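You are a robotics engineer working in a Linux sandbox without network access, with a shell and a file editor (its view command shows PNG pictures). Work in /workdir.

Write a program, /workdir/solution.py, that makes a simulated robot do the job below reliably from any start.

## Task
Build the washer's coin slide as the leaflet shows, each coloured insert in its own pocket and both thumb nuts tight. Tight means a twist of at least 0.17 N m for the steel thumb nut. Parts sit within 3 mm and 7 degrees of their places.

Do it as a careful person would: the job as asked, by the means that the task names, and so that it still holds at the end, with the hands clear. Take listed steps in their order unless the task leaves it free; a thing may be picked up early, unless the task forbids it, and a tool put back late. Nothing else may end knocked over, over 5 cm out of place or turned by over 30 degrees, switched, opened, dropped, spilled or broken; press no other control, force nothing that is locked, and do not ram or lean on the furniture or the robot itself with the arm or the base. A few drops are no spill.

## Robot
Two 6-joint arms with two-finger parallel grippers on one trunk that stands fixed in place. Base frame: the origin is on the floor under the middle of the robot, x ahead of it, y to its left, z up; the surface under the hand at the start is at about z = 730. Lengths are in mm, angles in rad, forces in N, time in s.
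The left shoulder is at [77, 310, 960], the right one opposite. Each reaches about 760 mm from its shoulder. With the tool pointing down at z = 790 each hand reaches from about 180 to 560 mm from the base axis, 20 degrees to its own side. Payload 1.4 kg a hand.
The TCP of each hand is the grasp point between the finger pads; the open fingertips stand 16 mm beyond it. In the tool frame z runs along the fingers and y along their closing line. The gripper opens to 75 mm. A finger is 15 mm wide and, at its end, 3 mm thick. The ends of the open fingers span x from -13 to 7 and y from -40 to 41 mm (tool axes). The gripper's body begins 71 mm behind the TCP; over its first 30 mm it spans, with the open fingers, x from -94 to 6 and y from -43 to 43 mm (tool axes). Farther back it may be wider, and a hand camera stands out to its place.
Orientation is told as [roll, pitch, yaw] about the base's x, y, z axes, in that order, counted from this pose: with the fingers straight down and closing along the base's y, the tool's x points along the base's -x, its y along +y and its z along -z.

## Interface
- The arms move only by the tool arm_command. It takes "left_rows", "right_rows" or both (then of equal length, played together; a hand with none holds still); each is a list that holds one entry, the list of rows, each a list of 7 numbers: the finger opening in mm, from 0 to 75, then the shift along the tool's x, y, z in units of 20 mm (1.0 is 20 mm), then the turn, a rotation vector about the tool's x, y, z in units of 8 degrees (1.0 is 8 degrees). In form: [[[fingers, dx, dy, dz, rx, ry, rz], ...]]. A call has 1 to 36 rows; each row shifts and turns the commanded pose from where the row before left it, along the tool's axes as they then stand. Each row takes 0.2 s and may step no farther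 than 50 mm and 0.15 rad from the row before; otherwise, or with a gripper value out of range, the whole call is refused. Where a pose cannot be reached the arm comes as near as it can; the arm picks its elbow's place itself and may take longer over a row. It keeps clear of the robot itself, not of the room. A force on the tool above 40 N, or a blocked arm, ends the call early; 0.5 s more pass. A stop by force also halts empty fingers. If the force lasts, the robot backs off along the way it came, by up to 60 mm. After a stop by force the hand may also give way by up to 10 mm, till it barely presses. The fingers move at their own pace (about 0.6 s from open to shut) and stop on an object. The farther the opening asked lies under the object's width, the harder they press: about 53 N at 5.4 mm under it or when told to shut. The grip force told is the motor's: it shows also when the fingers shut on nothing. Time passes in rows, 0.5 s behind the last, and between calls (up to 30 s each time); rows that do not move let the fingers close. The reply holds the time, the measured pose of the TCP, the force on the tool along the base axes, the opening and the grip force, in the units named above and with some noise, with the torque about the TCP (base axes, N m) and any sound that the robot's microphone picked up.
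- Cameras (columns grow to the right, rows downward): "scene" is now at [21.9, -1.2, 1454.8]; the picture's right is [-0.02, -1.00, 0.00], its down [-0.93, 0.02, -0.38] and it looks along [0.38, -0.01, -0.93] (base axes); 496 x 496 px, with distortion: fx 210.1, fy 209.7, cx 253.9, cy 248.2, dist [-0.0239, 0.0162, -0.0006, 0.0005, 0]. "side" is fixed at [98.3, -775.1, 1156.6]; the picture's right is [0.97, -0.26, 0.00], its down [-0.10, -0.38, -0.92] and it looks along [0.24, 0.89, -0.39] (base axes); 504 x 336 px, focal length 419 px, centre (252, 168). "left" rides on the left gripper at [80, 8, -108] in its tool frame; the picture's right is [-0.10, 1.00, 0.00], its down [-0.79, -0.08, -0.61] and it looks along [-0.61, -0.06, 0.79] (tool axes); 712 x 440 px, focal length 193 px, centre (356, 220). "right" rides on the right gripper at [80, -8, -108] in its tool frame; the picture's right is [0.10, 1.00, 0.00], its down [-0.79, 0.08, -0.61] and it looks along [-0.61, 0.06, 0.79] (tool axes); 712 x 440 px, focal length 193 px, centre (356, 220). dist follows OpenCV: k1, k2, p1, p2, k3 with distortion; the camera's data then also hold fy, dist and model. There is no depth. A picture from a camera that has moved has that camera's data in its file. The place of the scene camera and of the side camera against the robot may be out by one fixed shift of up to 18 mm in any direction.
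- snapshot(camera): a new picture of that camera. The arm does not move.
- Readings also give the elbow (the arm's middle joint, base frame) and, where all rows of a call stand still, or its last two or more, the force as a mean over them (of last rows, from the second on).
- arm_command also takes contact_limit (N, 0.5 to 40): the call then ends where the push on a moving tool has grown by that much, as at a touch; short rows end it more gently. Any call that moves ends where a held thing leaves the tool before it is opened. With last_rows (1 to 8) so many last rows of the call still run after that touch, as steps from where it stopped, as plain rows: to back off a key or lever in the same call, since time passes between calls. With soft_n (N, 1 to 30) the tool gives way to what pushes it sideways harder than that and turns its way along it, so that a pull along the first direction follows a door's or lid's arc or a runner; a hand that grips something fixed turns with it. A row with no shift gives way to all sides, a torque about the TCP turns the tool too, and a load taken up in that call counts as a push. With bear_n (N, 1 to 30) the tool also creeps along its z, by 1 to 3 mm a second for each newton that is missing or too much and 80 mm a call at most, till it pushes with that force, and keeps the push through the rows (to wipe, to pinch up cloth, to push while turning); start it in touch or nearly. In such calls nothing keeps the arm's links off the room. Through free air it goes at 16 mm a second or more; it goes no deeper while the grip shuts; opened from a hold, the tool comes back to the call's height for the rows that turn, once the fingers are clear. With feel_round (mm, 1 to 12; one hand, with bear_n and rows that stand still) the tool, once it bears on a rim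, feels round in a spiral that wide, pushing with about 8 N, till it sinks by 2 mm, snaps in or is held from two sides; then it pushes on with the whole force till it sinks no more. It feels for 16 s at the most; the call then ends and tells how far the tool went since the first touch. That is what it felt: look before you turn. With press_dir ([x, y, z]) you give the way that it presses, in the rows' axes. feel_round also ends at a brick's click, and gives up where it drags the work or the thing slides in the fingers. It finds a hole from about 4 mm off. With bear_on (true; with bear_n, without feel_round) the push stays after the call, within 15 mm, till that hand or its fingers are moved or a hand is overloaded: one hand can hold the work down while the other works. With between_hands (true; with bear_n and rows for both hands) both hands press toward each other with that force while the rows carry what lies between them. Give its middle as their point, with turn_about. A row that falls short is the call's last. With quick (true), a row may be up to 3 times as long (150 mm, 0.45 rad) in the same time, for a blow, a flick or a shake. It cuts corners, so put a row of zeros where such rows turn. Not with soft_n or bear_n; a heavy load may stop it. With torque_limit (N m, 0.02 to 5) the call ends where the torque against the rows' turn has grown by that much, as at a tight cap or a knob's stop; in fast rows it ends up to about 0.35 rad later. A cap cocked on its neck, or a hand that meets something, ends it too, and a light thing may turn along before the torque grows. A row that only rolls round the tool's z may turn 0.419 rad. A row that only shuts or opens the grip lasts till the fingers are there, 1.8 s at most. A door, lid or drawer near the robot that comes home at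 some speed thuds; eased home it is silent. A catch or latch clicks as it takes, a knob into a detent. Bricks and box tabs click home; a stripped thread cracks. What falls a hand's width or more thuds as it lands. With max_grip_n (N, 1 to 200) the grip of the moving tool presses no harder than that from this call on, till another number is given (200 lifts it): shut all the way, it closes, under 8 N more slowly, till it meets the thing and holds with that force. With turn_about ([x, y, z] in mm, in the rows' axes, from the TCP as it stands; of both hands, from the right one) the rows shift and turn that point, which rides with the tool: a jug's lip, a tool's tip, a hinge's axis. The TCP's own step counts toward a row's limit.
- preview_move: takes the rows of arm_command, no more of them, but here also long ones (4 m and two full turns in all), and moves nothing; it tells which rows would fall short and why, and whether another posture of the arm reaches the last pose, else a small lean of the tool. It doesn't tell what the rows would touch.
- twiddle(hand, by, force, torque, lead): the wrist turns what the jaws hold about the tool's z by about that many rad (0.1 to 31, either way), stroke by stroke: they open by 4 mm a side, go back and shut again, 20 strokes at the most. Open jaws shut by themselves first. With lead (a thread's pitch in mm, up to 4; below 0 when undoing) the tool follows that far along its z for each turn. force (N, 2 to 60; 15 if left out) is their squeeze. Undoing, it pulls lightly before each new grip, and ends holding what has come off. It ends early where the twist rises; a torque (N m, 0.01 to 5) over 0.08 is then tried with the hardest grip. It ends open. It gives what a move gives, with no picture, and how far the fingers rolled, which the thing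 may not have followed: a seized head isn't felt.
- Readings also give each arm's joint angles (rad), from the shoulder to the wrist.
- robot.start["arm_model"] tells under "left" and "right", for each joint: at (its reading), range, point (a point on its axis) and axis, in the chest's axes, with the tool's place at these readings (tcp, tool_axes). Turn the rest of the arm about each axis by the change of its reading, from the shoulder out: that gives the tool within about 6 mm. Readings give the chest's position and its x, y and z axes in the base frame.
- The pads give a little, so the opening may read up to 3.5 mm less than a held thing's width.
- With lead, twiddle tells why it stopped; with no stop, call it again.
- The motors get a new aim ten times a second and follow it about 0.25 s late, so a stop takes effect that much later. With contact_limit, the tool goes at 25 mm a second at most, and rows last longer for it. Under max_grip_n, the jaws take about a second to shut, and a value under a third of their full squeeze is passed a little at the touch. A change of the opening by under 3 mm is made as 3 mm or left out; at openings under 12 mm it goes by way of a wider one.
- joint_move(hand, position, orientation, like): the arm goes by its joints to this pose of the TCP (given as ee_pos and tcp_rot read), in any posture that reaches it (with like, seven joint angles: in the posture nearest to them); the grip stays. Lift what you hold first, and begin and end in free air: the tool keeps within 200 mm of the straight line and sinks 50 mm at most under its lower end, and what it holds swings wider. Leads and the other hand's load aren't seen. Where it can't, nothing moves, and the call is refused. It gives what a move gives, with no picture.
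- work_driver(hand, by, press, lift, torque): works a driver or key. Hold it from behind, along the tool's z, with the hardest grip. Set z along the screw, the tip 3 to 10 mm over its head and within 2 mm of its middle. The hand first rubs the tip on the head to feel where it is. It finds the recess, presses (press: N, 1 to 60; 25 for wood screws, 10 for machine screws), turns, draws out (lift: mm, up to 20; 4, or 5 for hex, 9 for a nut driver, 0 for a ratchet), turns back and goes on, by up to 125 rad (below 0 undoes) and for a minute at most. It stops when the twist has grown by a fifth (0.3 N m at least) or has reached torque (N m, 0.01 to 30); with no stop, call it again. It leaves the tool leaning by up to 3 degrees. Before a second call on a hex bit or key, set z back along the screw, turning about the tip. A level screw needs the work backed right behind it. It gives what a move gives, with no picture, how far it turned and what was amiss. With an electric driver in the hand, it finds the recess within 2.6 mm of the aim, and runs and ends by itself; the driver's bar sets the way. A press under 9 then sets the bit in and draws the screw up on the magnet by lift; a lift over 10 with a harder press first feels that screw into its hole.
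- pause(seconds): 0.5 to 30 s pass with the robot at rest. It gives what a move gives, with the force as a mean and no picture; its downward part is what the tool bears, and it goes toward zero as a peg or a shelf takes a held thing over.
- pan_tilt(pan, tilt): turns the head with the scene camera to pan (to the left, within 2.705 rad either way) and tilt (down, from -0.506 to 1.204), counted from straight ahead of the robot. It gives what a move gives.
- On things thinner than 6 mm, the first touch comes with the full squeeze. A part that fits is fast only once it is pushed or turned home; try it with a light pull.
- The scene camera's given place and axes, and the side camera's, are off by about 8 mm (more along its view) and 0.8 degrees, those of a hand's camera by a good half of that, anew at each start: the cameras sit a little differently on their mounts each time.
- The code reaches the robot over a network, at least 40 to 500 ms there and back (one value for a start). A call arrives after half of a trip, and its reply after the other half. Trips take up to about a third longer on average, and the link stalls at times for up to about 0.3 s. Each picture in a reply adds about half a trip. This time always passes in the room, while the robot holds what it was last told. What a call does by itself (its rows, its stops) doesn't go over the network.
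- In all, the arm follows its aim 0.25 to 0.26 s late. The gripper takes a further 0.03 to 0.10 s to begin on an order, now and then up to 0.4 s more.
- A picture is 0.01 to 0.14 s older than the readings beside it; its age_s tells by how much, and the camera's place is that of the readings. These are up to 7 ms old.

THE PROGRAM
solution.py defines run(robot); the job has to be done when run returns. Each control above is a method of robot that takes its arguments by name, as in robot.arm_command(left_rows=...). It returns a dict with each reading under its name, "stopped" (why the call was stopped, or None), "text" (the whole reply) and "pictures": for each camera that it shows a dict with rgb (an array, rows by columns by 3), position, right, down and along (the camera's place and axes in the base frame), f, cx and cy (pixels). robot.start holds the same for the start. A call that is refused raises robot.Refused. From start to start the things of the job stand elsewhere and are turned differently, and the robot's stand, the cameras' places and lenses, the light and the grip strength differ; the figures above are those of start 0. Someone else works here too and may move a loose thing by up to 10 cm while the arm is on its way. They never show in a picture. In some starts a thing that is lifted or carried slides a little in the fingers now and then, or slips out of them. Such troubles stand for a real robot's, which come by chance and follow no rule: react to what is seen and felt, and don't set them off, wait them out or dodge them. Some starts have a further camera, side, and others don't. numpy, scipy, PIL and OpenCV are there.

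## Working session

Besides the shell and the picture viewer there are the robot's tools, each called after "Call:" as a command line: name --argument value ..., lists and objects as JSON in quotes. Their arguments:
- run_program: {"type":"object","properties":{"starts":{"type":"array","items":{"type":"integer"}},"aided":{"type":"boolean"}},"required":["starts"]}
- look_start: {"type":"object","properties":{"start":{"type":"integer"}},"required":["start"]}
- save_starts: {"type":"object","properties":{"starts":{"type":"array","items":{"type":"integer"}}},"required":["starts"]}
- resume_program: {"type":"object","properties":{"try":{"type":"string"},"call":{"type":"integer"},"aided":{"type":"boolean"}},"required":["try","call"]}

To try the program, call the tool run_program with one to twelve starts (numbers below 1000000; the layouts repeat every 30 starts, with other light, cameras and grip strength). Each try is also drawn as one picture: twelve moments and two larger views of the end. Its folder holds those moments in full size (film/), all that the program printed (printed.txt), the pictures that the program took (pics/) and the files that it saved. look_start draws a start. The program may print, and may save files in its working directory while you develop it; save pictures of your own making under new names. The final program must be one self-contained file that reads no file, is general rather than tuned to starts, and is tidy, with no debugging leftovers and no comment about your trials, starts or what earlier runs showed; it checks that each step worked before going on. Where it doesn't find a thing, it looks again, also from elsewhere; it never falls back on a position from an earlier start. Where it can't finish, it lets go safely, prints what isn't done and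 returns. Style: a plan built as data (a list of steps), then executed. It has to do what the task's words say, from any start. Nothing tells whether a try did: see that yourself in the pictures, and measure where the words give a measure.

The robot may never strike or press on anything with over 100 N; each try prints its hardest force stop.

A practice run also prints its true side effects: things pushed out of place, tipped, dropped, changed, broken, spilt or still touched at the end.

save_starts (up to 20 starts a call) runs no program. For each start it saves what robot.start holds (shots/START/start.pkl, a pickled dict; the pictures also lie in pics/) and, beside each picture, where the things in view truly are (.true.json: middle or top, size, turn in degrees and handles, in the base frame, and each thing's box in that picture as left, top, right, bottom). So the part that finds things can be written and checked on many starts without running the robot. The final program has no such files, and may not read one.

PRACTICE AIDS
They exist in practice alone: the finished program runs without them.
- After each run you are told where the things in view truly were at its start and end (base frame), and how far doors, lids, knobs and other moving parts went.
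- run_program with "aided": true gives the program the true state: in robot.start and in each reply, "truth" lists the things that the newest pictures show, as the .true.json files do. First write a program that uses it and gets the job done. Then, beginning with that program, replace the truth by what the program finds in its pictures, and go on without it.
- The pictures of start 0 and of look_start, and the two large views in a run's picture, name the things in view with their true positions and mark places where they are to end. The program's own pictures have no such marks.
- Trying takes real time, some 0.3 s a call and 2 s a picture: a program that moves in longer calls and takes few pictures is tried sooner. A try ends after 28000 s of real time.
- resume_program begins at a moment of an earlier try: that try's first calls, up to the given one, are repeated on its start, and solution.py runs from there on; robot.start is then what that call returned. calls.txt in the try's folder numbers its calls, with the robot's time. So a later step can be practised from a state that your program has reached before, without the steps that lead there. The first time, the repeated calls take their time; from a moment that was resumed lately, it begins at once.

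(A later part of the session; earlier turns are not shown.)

View /workdir/v/b.png

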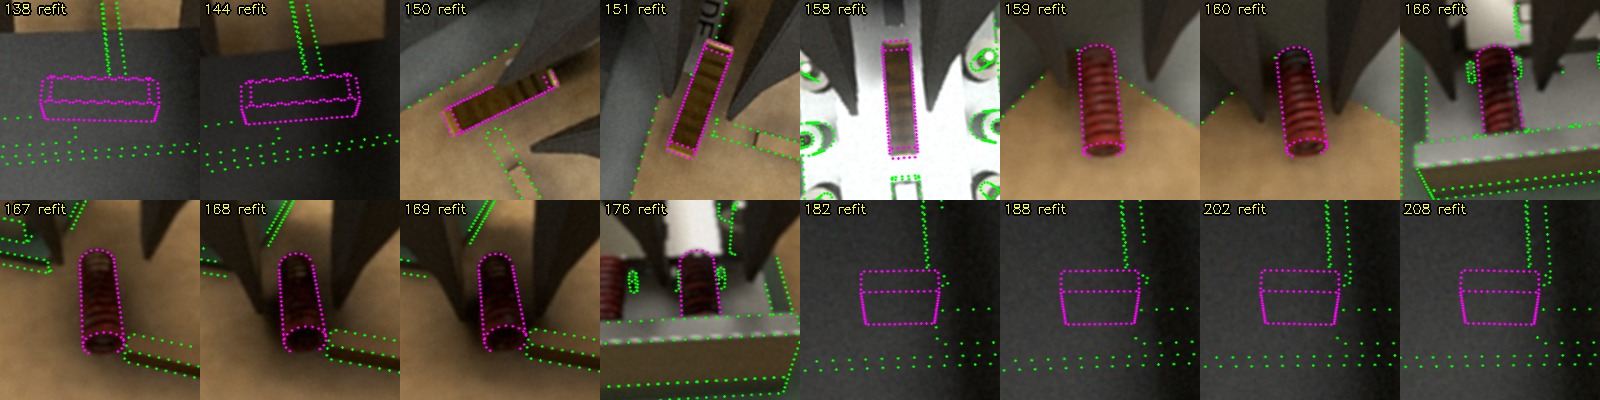

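View /workdir/v/a.png

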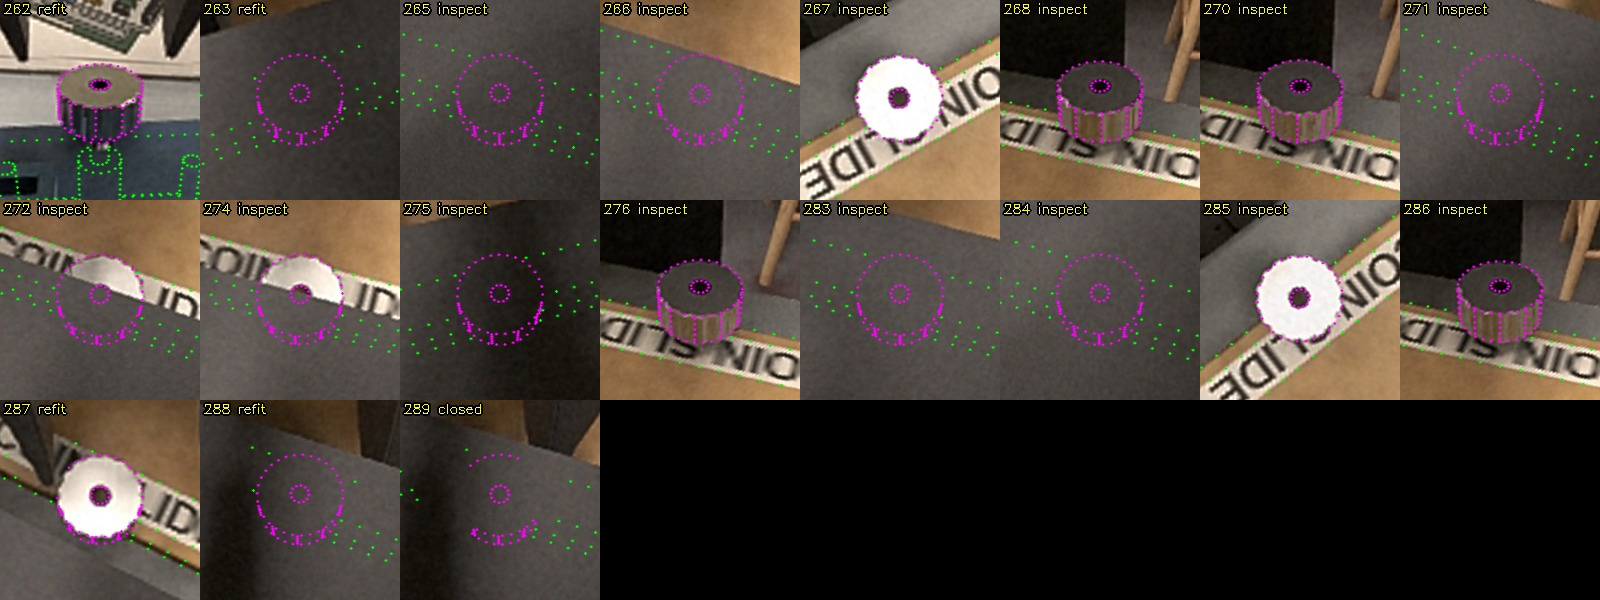

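```bash
cd /workdir && ls && wc -l src/* && cat src/a_geom.py src/b_shape.py src/c_models.py
```

```text
__pycache__
ba0.pkl
ba1.py
ba2.py
e1.py
e2.py
e3.py
e4.py
e5.py
e6.py
e7.py
e8.py
ed.py
exp_a.py
exp_joint.py
exp_joint2.py
exp_play.py
exp_prev.py
exp_survey.py
f1.py
final.py
final_solution.py
finger.pkl
g0.pkl
g1.pkl
g2.pkl
g3.pkl
gauge.py
geo.py
h1.py
h2.py
hpar.pkl
kfit.pkl
kfit.py
kfit2.py
kfit3.py
kin.py
lib.py
match0.pkl
mk.sh
mont.py
names.py
o2.py
ortho.py
p1.py
p2.pkl
p2.py
p3.py
p4.py
p5.py
p6.py
pics
play.pkl
plot.py
reach1.py
rect_leaf.py
replay.py
runs
shots
solution.py
src
src_ctx7
src_ctx8
src_ctx9
start0
steps.py
t1.py
t10.py
t11.py
t12.py
t13.py
t14.py
t15.py
t16.py
t17.py
t18.py
t19.py
t2.py
t20.py
t21.py
t22.py
t23.py
t24.py
t25.py
t26.py
t27.log
t27.py
t28.py
t29.py
t3.py
t30.py
t31.py
t32.py
t33.py
t34.py
t35.py
t36.py
t37.py
t38.py
t39.py
t4.py
t40.py
t41.py
t42.py
t43.py
t44.py
t45.py
t46.py
t47.py
t48.py
t49.py
t5.py
t50.py
t51.py
t52.py
t53.py
t54.py
t55.py
t56.py
t57.py
t58.py
t59.py
t6.py
t60.py
t61.py
t62.py
t63.py
t64.py
t65.py
t66.py
t67.py
t68.py
t69.py
t7.py
t70.py
t8.py
t9.py
tiles.py
tstat.py
v
vtools.py
zoom.py
   170 src/a_geom.py
   153 src/b_shape.py
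   167 src/c_models.py
   137 src/c_parts.py
   322 src/d_vision.py
   314 src/e_arm.py
    59 src/f_views.py
   292 src/g_find.py
   218 src/h_bench.py
   199 src/i_plan.py
   415 src/j_work.py
    44 src/k_steps.py
    14 src/l_run.py
    71 src/x_dev.py
  2575 total
import copy
import itertools
import math
from functools import lru_cache
from itertools import product

import numpy as np
import cv2
from scipy.spatial.transform import Rotation


class Mishap(Exception):
    """A part is not where it was thought to be."""


class Unfinished(Exception):
    """The job can't go on."""


def note(*words):
    pass


# ---------------------------------------------------------------- poses

DEG = math.pi / 180
UP = np.array([0.0, 0.0, 1.0])
HOME = np.eye(4)
LEVEL = np.eye(6)[[0, 1, 5]]
TOOL_DOWN = np.diag([-1.0, 1.0, -1.0])


def rot(vector):
    return cv2.Rodrigues(np.asarray(vector, float))[0]


def rotvec(matrix):
    return Rotation.from_matrix(matrix).as_rotvec()


def rx(a):
    return rot([a, 0, 0])


def ry(a):
    return rot([0, a, 0])


def rz(a):
    return rot([0, 0, a])


def pose(position=(0, 0, 0), turn=None):
    T = np.eye(4)
    T[:3, 3] = position
    if turn is not None:
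        T[:3, :3] = turn
    return T


def inv(T):
    return pose(-T[:3, :3].T @ T[:3, 3], T[:3, :3].T)


def apply(T, points):
    return np.asarray(points, float) @ T[:3, :3].T + T[:3, 3]


def nudged(T, twist, pivot):
    """T shifted by twist[:3] and turned by twist[3:] about the pivot."""
    turn = rot(twist[3:])
    return pose(turn @ (T[:3, 3] - pivot) + pivot + twist[:3], turn @ T[:3, :3])


def twist_between(T, T0, pivot):
    """The twist about the pivot that takes T0 to T."""
    D = T @ inv(T0)
    return np.r_[apply(D, pivot) - pivot, rotvec(D[:3, :3])]


def doubts(turn, shifts, turns):
    """The covariance of a twist, given as spreads along the axes of a frame."""
    frame = np.kron(np.eye(2), turn)
    return frame @ np.diag(np.r_[shifts, turns] ** 2) @ frame.T


def unit(v):
    v = np.asarray(v, float)
    return v / (np.linalg.norm(v, axis=-1, keepdims=True) + 1e-12)


def wrap(a):
    return (a + math.pi) % (2 * math.pi) - math.pi


def tool_turn(yaw, tilt=0.0):
    """Fingers down, closing level; they lean by tilt toward the heading yaw."""
    return rz(yaw) @ ry(-tilt) @ TOOL_DOWN


# ---------------------------------------------------------------- kinematics

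SIDE = {"left": 1.0, "right": -1.0}
JOINT_LOW = np.array([-2.583, -1.536, 0.035, -1.536, 0.035, -2.059])
JOINT_HIGH = np.array([3.019, 2.059, 3.054, 1.536, 3.107, 2.059])
UPPER_ARM, FOREARM, FOREARM_BEND = 264.0, math.hypot(245, 60), math.atan2(60, 245)
WRIST, WRIST_TO_TCP = 74.0, np.array([44.0, 0.0, 166.2])


def chain(hand, q):
    """Tool pose, and a point and the axis of each joint, at the joint angles q."""
    s = SIDE[hand]
    R = rz(-s * q[0])
    foot = np.array([60.0, 300.0 * s, 960.0])
    pitch_axis = R[:, 1]
    shoulder = foot + 20 * R[:, 0]
    elbow = shoulder + R @ ry(q[1]) @ [0, 0, UPPER_ARM]
    cuff = elbow + R @ ry(q[1] + q[2] - FOREARM_BEND) @ [0, 0, FOREARM]
    R = R @ ry(q[1] + q[2] + q[3])
    wrist = cuff + WRIST * R[:, 2]
    swing_axis = -s * R[:, 0]
    R = R @ rx(-s * q[4]) @ ry(q[5])
    roll_axis = R[:, 1]
    R = R @ rx(s * math.pi / 2)
    points = np.array([foot, shoulder, elbow, cuff, wrist, wrist])
    axes = np.array([[0, 0, -s], pitch_axis, pitch_axis, pitch_axis, swing_axis, roll_axis])
    return pose(wrist + R @ WRIST_TO_TCP, R), points, axes


def forward(hand, q):
    """Tool poses at joint angles (..., 6)."""
    s, (heading, lift, elbow, cuff, swing, roll) = SIDE[hand], np.reshape(q, (-1, 6)).T
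    slopes = np.array([lift, lift + elbow - FOREARM_BEND, lift + elbow + cuff])
    out, up = ([UPPER_ARM, FOREARM, WRIST] @ f(slopes) for f in (np.sin, np.cos))
    T = np.tile(HOME, (len(out), 1, 1))
    if len(T):
        T[:, :3, :3] = (Rotation.from_euler("ZYX", np.c_[-s * heading, slopes[2], -s * swing])
                        * Rotation.from_rotvec(np.outer(roll, [0, 1, 0]))).as_matrix() @ rx(s * math.pi / 2)
    wrist = np.c_[60 + (20 + out) * np.cos(heading), s * (300 - (20 + out) * np.sin(heading)), 960 + up]
    T[:, :3, 3] = wrist + T[:, :3, :3] @ WRIST_TO_TCP
    return T.reshape(np.shape(q)[:-1] + (4, 4))


def jacobian(hand, q):
    T, points, axes = chain(hand, q)
    return np.vstack([np.cross(axes, T[:3, 3] - points).T, axes.T])


def inverse(hand, T, offsets=np.zeros(6)):
    """Joint readings for tool poses (..., 4, 4), and how far (rad) they stay inside the limits."""
    s = SIDE[hand]
    R = T[..., :3, :3]
    w = T[..., :3, 3] - R @ WRIST_TO_TCP - [60.0, 300.0 * s, 960.0]
    heading = np.arctan2(w[..., 1], w[..., 0])
    c, n = np.cos(heading)[..., None], np.sin(heading)[..., None]
    out, side, up = c * R[..., 0, :] + n * R[..., 1, :], c * R[..., 1, :] - n * R[..., 0, :], R[..., 2, :]
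    pitch = np.arctan2(out[..., 2], up[..., 2]) % (2 * math.pi)
    swing = np.arccos(np.clip(-s * side[..., 2], -1, 1))
    across = np.cos(pitch)[..., None] * out - np.sin(pitch)[..., None] * up
    roll = np.arctan2(s * across[..., 1], across[..., 0])
    a = np.hypot(w[..., 0], w[..., 1]) - 20 - WRIST * np.sin(pitch)
    b = w[..., 2] - WRIST * np.cos(pitch)
    cos_bend = (a * a + b * b - UPPER_ARM ** 2 - FOREARM ** 2) / (2 * UPPER_ARM * FOREARM)
    bend = np.arccos(np.clip(cos_bend, -1, 1))
    lift = np.arctan2(a, b) - np.arctan2(FOREARM * np.sin(bend), UPPER_ARM + FOREARM * np.cos(bend))
    elbow = bend + FOREARM_BEND
    q = np.stack([-s * heading, lift, elbow, pitch - lift - elbow, swing, roll], -1) - offsets
    room = np.minimum(q - JOINT_LOW, JOINT_HIGH - q).min(-1)
    stretch = 0.7 * (bend - np.maximum(cos_bend - 1, 0) - 0.2 - max(offsets[2], 0))
    return q, np.minimum(room, stretch)


# ---------------------------------------------------------------- shapes and their edges

FACES = 12


def rectangle(x0, x1, y0, y1):
    return np.array([[x0, y0], [x1, y0], [x1, y1], [x0, y1]], float)


def circle(x, y, radius, count):
    a = (np.arange(count) + 0.5) * 2 * math.pi / count
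    return np.c_[x + radius * np.cos(a), y + radius * np.sin(a)]


def raised(outline, z):
    return np.c_[outline, np.full(len(outline), z)]


class Shape:
    """A rigid thing made of convex solids, with points sampled along the edges that a camera sees.

    A row of edges holds: point, tangent, length of edge per point, sharpness, two face normals.
    An edge with no sharpness stands for a texture, which has a direction but no exact place."""

    def __init__(self, spacing):
        self.spacing = spacing
        self.solids, self.patches = [], []
        self.edges = np.zeros((0, 14))
        self.posts = np.zeros((0, 6))

    def steps(self, length, least=1):
        count = max(least, int(length / self.spacing + 0.77))
        return (np.arange(count)[:, None] + 0.5) / count

    def line(self, a, b, normal, other, sharpness=1.0):
        length = np.linalg.norm(b - a)
        t = self.steps(length)
        rest = np.r_[(b - a) / length, length / len(t), sharpness, normal, other]
        self.edges = np.vstack([self.edges, np.c_[a + t * (b - a), np.tile(rest, (len(t), 1))]])

    def solid(self, low, high, edges=("low", "high", "side")):
        """The convex solid between two outlines."""
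        corners, count = np.vstack([low, high]), len(low)
        middle = corners.mean(0)
        cap = np.cross(low[1] - low[0], low[2] - low[1])
        normals = unit(np.vstack([np.cross(np.roll(low, -1, 0) - low, high - low), cap, cap]))
        points = np.vstack([low, low[0], high[0]])
        normals *= np.sign(((points - middle) * normals).sum(1))[:, None]
        planes = np.c_[normals, -(normals * points).sum(1)]
        self.solids.append((planes, corners, middle, np.linalg.norm(corners - middle, axis=1).max()))
        for i, j in zip(range(count), np.roll(range(count), -1)):
            if "low" in edges:
                self.line(low[i], low[j], normals[i], normals[count])
            if "high" in edges:
                self.line(high[i], high[j], normals[i], normals[count + 1])
            if "side" in edges:
                self.line(low[j], high[j], normals[i], normals[j])
        return self

    def box(self, x0, x1, y0, y1, z0, z1, chamfer=0.0, **options):
        """A box, whose foot may be chamfered."""
        outline, c = rectangle(x0, x1, y0, y1), chamfer
        if c:
            self.solid(raised(rectangle(x0 + c, x1 - c, y0 + c, y1 - c), z0), raised(outline, z0 + c),
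                       ("low", "side"))
        return self.solid(raised(outline, z0 + c), raised(outline, z1), **options)

    def rim(self, x0, x1, y0, y1, z):
        """The outline of a pocket or a label in a level face."""
        points = raised(rectangle(x0, x1, y0, y1), z)
        self.patches.append((np.r_[UP, -z], points))
        for a, b in zip(points, np.roll(points, -1, 0)):
            self.line(a, b, UP, UP)
        return self

    def ring(self, x, y, radius, z, facing=1.0, outer=False):
        count = len(self.steps(2 * math.pi * radius, 12))
        out, normal = raised(circle(0, 0, 1, count), 0), np.tile(facing * UP, (count, 1))
        sizes = np.tile([2 * math.pi * radius / count, 1], (count, 1))
        rows = np.c_[[x, y, z] + radius * out, np.cross(UP, out), sizes, normal, out if outer else normal]
        self.edges = np.vstack([self.edges, rows])
        return self

    def post(self, x, y, radius, z0, z1):
        """An upright cylinder."""
        outline = circle(x, y, radius, FACES)
        self.solid(raised(outline, z0), raised(outline, z1), ())
        t = self.steps(z1 - z0).ravel()
        rows = [[x, y, z0 + s * (z1 - z0), radius, side, (z1 - z0) / len(t)] for s in t for side in (-1, 1)]
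        self.posts = np.vstack([self.posts, rows])
        return self.ring(x, y, radius, z0, -1, outer=True).ring(x, y, radius, z1, 1, outer=True)

    def skin(self):
        """Points along the edges of all the solids, and across their undersides."""
        points = []
        for _, corners, _, _ in self.solids:
            low, high = np.split(corners, 2)
            for a, b in zip(np.vstack([low, high, low, low[:2]]),
                            np.vstack([np.roll(low, 1, 0), np.roll(high, 1, 0), high, low[len(low) // 2:][:2]])):
                points.append(np.linspace(a, b, int(np.linalg.norm(b - a) / (1.3 * self.spacing)) + 2))
        return np.unique(np.vstack(points).round(2), axis=0)

    def faces(self):
        """Plane and outline of each outer face, and then of the pockets and labels in them."""
        faces = []
        for planes, corners, _, _ in self.solids:
            low, high = np.split(corners, 2)
            faces += zip(planes, [*np.stack([low, np.roll(low, -1, 0), np.roll(high, -1, 0), high], 1), low, high])
        covered = self.holds(np.array([outline.mean(0) + 0.1 * plane[:3] for plane, outline in faces]), 0)
        return list(itertools.compress(faces, ~covered)) + self.patches

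    def seen_from(self, eye):
        """Point, tangent and length of each bit of edge that the shape shows to the eye."""
        e, p = self.edges, self.posts
        to_eye = unit(eye - e[:, :3])
        e = e[np.maximum((to_eye * e[:, 8:11]).sum(1), (to_eye * e[:, 11:14]).sum(1)) > 0.05]
        away = eye[:2] - p[:, :2]
        ratio = np.minimum(p[:, 3] / (np.hypot(*away.T) + 1e-9), 1)
        a = np.arctan2(away[:, 1], away[:, 0]) + p[:, 4] * np.arccos(ratio)
        flanks = np.c_[p[:, :3] + p[:, 3:4] * np.c_[np.cos(a), np.sin(a), 0 * a],
                       np.tile(UP, (len(p), 1)), p[:, 5], np.ones(len(p))][ratio < 0.8]
        rows = np.vstack([e[:, :8], flanks])
        return rows[~self.hides(rows[:, :3], eye, -0.25)]

    def hides(self, points, eye, grow):
        """Which of the points lie behind or inside the shape, seen from the eye."""
        hidden = np.zeros(len(points), bool)
        rays = points - eye
        lengths = (rays * rays).sum(1) + 1e-9
        for planes, _, middle, reach in self.solids:
            offset = middle - eye
            along = rays @ offset
            share = np.clip(along / lengths, 0, 1)
            gap = offset @ offset - share * (2 * along - share * lengths)
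            near = np.flatnonzero(gap < (reach + 2 * max(grow, 0)) ** 2)
            if len(near):
                a = points[near] @ planes[:, :3].T + planes[:, 3] - grow
                b = planes[:, :3] @ eye + planes[:, 3] - grow
                t = a / np.where(a == b, 1e-9, a - b)
                enter = np.where(a > 0, np.where(b < 0, t, 2), 0).max(1)
                leave = np.where((a <= 0) & (b > 0), t, 1).min(1)
                hidden[near[enter < leave]] = True
        return hidden

    def holds(self, points, grow):
        """Which of the points (..., 3) lie inside the shape."""
        held = np.zeros(points.shape[:-1], bool)
        for planes, corners, _, _ in self.solids:
            near = points[..., 0] < corners[:, 0].max() + abs(grow)
            held[near] |= (points[near] @ planes[:, :3].T + planes[:, 3]).max(-1) < grow
        return held


# ---------------------------------------------------------------- the work place
# The work frame has its origin on the board, midway between the two studs; x points away from the robot.

BOARD_HEIGHT = 740.0
TABLE_Z, FLOOR_Z = -10.0, 20.0
BOARD = (-230.0, 110.0, -355.0, 305.0)
TABLE = (-257.0, 460.0, -620.0, 580.0)
PLINTH = (-62.0, 62.0, -139.0, 109.0)
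HOUSING = (-49.0, 49.0, -126.0, 100.6)
PINS = [(38.6, 30.0), (38.6, -30.0), (-38.6, 30.0), (-38.6, -30.0)]
STUDS = [(40.0, 0.0), (-40.0, 0.0)]
PILLAR_TOP, STUD_TOP = 46.2, 63.5
HOLDER = (-121.8, -290.3)
LABELS = [(-225.1, -211.0, -85.2, 35.0, 0.0), (-60.3, -51.0, -50.2, 20.1, 7.9)]


def fixture_shape():
    """The board with its wooden rests, and the housing on its green plinth."""
    shape = Shape(6.0).box(*BOARD, TABLE_Z, 0).rim(*LABELS[0])
    shape.spacing = 3.5
    for y in (-210.2, -290.2):
        shape.box(-69.6, 49.8, y - 18.8, y + 18.8, 0, 7.8)
        for x in (-60, -10, 40):
            shape.rim(x - 4.8, x + 4.8, y - 13.8, y + 13.8, 7.8)
    x, y = HOLDER
    for side in (-1, 1):
        shape.box(*sorted((x + side * 3.1, x + side * 9.1)), y - 28.1, y + 28.1, 0, 11.6)
        shape.box(x - 3.1, x + 3.1, *sorted((y + side * 22.1, y + side * 28.1)), 0, 11.6, edges=("high",))
    for x0, x1, y in ((-195, -105, 141.8), (-195, -105, 239.8), (-200, -133.2, 33.0), (-200, -133.2, -107.1)):
        shape.box(x0, x1, y - 3.8, y + 3.8, 0, 7.6)
    shape.box(*PLINTH, 0, 7.9).rim(*LABELS[1]).box(*HOUSING, 7.9, FLOOR_Z)
    shape.box(-49, 49, 92.4, 100.6, FLOOR_Z, 46.0).box(-6.2, 6.2, 21.7, 33.3, FLOOR_Z, 28.8)
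    for side in (-1, 1):
        shape.box(*sorted((side * 30.4, side * 36.6)), -126.0, -51.4, FLOOR_Z, 29.0)
    shape.spacing = 2.5
    for x, y in PINS:
        shape.post(x, y, 2.9, FLOOR_Z, 45.0)
    for x, y in STUDS:
        shape.post(x, y, 6.85, FLOOR_Z, PILLAR_TOP).post(x, y, 2.9, PILLAR_TOP, STUD_TOP)
    for x, y in product((-29.1, -9.2, 9.2, 29.1), (52.0, 86.1)):
        shape.box(x - 1.3, x + 1.3, y - 3, y + 3, FLOOR_Z, 27.0)
    for x, y in product((-44.0, -24.0), (143.0, 177.0, 228.0, 262.0)):
        shape.box(x - 1.3, x + 1.3, y - 3, y + 3, 0, 7.3)
    return shape


FIXTURE = fixture_shape()

# ---------------------------------------------------------------- the gripper

# Along a finger: z, x of its back edge, x of its front face, thickness.
FINGER = np.array([[16, -5.0, 5.9, 2.7], [12, -9.2, 5.8, 3.5], [4, -16.3, 6.0, 4.9], [-6, -23.7, 5.5, 7.0],
                   [-18, -36.0, 6.2, 10.2], [-32, -57.0, 6.2, 16.2], [-44, -77.0, 6.0, 21.7],
                   [-54, -92.0, 7.0, 24.2], [-71, -94.0, 7.0, 25.0]])
FULL_OPENING = 75.0
CAMERA_MOUNT = {"left": pose([80.92, 8.28, -107.58], rot([-0.4969, -0.5476, 1.6012])),
                "right": pose([79.86, -7.46, -107.56], rot([-0.5341, -0.4838, 1.4144]))}


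def finger_section(row, side, opening):
    z, back, front, thickness = row
    return raised(rectangle(back, front, side * opening / 2, side * (opening / 2 + thickness)), z)


@lru_cache(maxsize=None)
def gripper_shape(opening):
    """What the gripper hides from its camera, with the outline of its fingers as edges."""
    shape = Shape(2.0).box(-94, 10, -48, 48, -101, -60, edges=()).box(-84, -4, -38, 38, -220, -101, edges=())
    for side in (-1, 1):
        sections = [finger_section(row, side, opening) for row in FINGER]
        for low, high in zip(sections, sections[1:]):
            shape.solid(low, high, ())
        outline = [s[2] for s in sections[6::-1]] + [sections[0][1]]
        outline += [s[0] for s in sections[:5]] if opening > 40 else []
        for a, b in zip(outline, outline[1:]):
            shape.line(a, b, unit([1, 0, -1]), unit([1, 0, -1]))
    return shape


@lru_cache(maxsize=None)
def gripper_points(opening, hand=None):
    """Points over the gripper, and over a hand's camera: x, y, z and the level of the terrain that each has to clear."""
    points = []
    for z in (16, 12, 8, 3, -3, -10, -19, -30, -42, -54, -68):
        back, front, thickness = (np.interp(-z, -FINGER[:, 0], FINGER[:, k]) for k in (1, 2, 3))
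        level = 0 if z > -15 else 1
        across = np.linspace(back - 1, front + 0.5, 2 + int((front - back) / (7 + 8 * level)))
        for x, y, side in product(across, (0.8, thickness), (-1, 1)):
            points.append([x, side * (opening / 2 + y), z, level])
    points += [[x, y, z, 2] for x, y, z in product((-94, -69, -44, -19, 6), (-43, -15, 15, 43), (-71, -101))]
    points += [[x, y, z, 2] for (x, y), z in product(circle(-44, 0, 36, 8), (-130, -165, -200))]
    if hand:
        box = apply(CAMERA_MOUNT[hand], list(product((-11, 0, 11), (-11, 0, 11), (-5, -16, -27))))
        points += [[*point, 1] for point in np.vstack([box, np.linspace([-10, 0, -115], box[-2], 8)])]
    return np.array(points)


# ---------------------------------------------------------------- heights, for keeping clear of things

GROUND_CORNER, GROUND_CELLS = np.array([-720.0, -800.0]), (1200, 1600)
SIDE_MARGINS, HEIGHT_MARGINS = (1, 4, 10), np.array([0.8, 3.0, 6.0])


def cells(points):
    i = np.clip((points[..., 0] - GROUND_CORNER[0]).astype(np.int32), 0, GROUND_CELLS[0] - 1)
    return i, np.clip((points[..., 1] - GROUND_CORNER[1]).astype(np.int32), 0, GROUND_CELLS[1] - 1)


def stamp(heights, shape, T):
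    """Raises a map of heights (1 mm cells) to the top of the shape."""
    for planes, corners, _, _ in shape.solids:
        corners, planes = apply(T, corners), planes @ inv(T)
        (i0, j0), (i1, j1) = cells(corners.min(0) - 1), cells(corners.max(0) + 2)
        x = (np.arange(i0, i1) + GROUND_CORNER[0] + 0.5)[:, None].astype(np.float32)
        y = (np.arange(j0, j1) + GROUND_CORNER[1] + 0.5)[None, :].astype(np.float32)
        top, bottom = np.full((i1 - i0, j1 - j0), corners[:, 2].max(), np.float32), corners[:, 2].min()
        for a, b, c, d in planes:
            level = -(a * x + b * y + d - 0.3 * math.hypot(a, b)) / (c if abs(c) > 1e-4 else 1e-4)
            top, bottom = (top, np.maximum(bottom, level)) if c <= -1e-4 else (np.minimum(top, level), bottom)
        patch = heights[i0:i1, j0:j1]
        np.maximum(patch, np.where(top >= bottom, top, TABLE_Z), out=patch, casting="unsafe")
    return heights


def height_map(bodies, start=None):
    heights = np.full(GROUND_CELLS, TABLE_Z, np.float32) if start is None else start.copy()
    for shape, T in bodies:
        stamp(heights, shape, T)
    return heights


class Terrain:
    """A map of heights: as it is, a little shrunk, and widened by a few margins."""

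    def __init__(self, heights):
        self.heights, self.supports = heights, cv2.erode(heights, np.ones((3, 3), np.uint8))
        self.levels = np.stack([cv2.dilate(heights, cv2.getStructuringElement(cv2.MORPH_ELLIPSE, (2 * m + 1,) * 2))
                                for m in SIDE_MARGINS])

    def depth(self, poses, points, wider=0):
        """How far the points, carried by each of the poses, would have to rise to be clear."""
        poses, own = poses.astype(np.float32), points[:, 3].astype(int)
        placed = points[:, :3].astype(np.float32) @ poses[..., :3, :3].swapaxes(-1, -2) + poses[..., None, :3, 3]
        i, j = cells(placed)
        return (self.levels[np.minimum(own + wider, 2), i, j] + HEIGHT_MARGINS[own] - placed[..., 2]).max(-1)


def deck_shape():
    """The robot's own deck, mast and shoulders, in the base frame."""
    shape = Shape(50.0).box(-160, 155, -445, 445, 790, 851, edges=()).box(-160, 60, -70, 70, 700, 1400, edges=())
    for y in (-300, 300):
        shape.box(-20, 95, y - 60, y + 60, 851, 940, edges=()).box(-20, 118, y - 65, y + 65, 940, 1000, edges=())
    return shape


def meets_body(hand, tools, opening, margin):
    """Which of the tool poses, given in the base frame, bring the gripper within a margin of the robot's body."""
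    points, met = gripper_points(round(opening), hand)[:, :3], tools[:, 0, 3] < 330
    met[met] = DECK.holds(points @ tools[met, :3, :3].swapaxes(1, 2) + tools[met, None, :3, 3], margin).any(-1)
    return met


DECK = deck_shape()
LEAFLET_OUTLINE = np.array([[0, -210, 0], [0, 210, 0], [148.5, 210, 257], [148.5, -210, 257]])
LEAFLET = Shape(50.0).solid(raised(rectangle(-9, 170, -213, 213), TABLE_Z), raised(rectangle(148, 170, -213, 213), 262), ())
```

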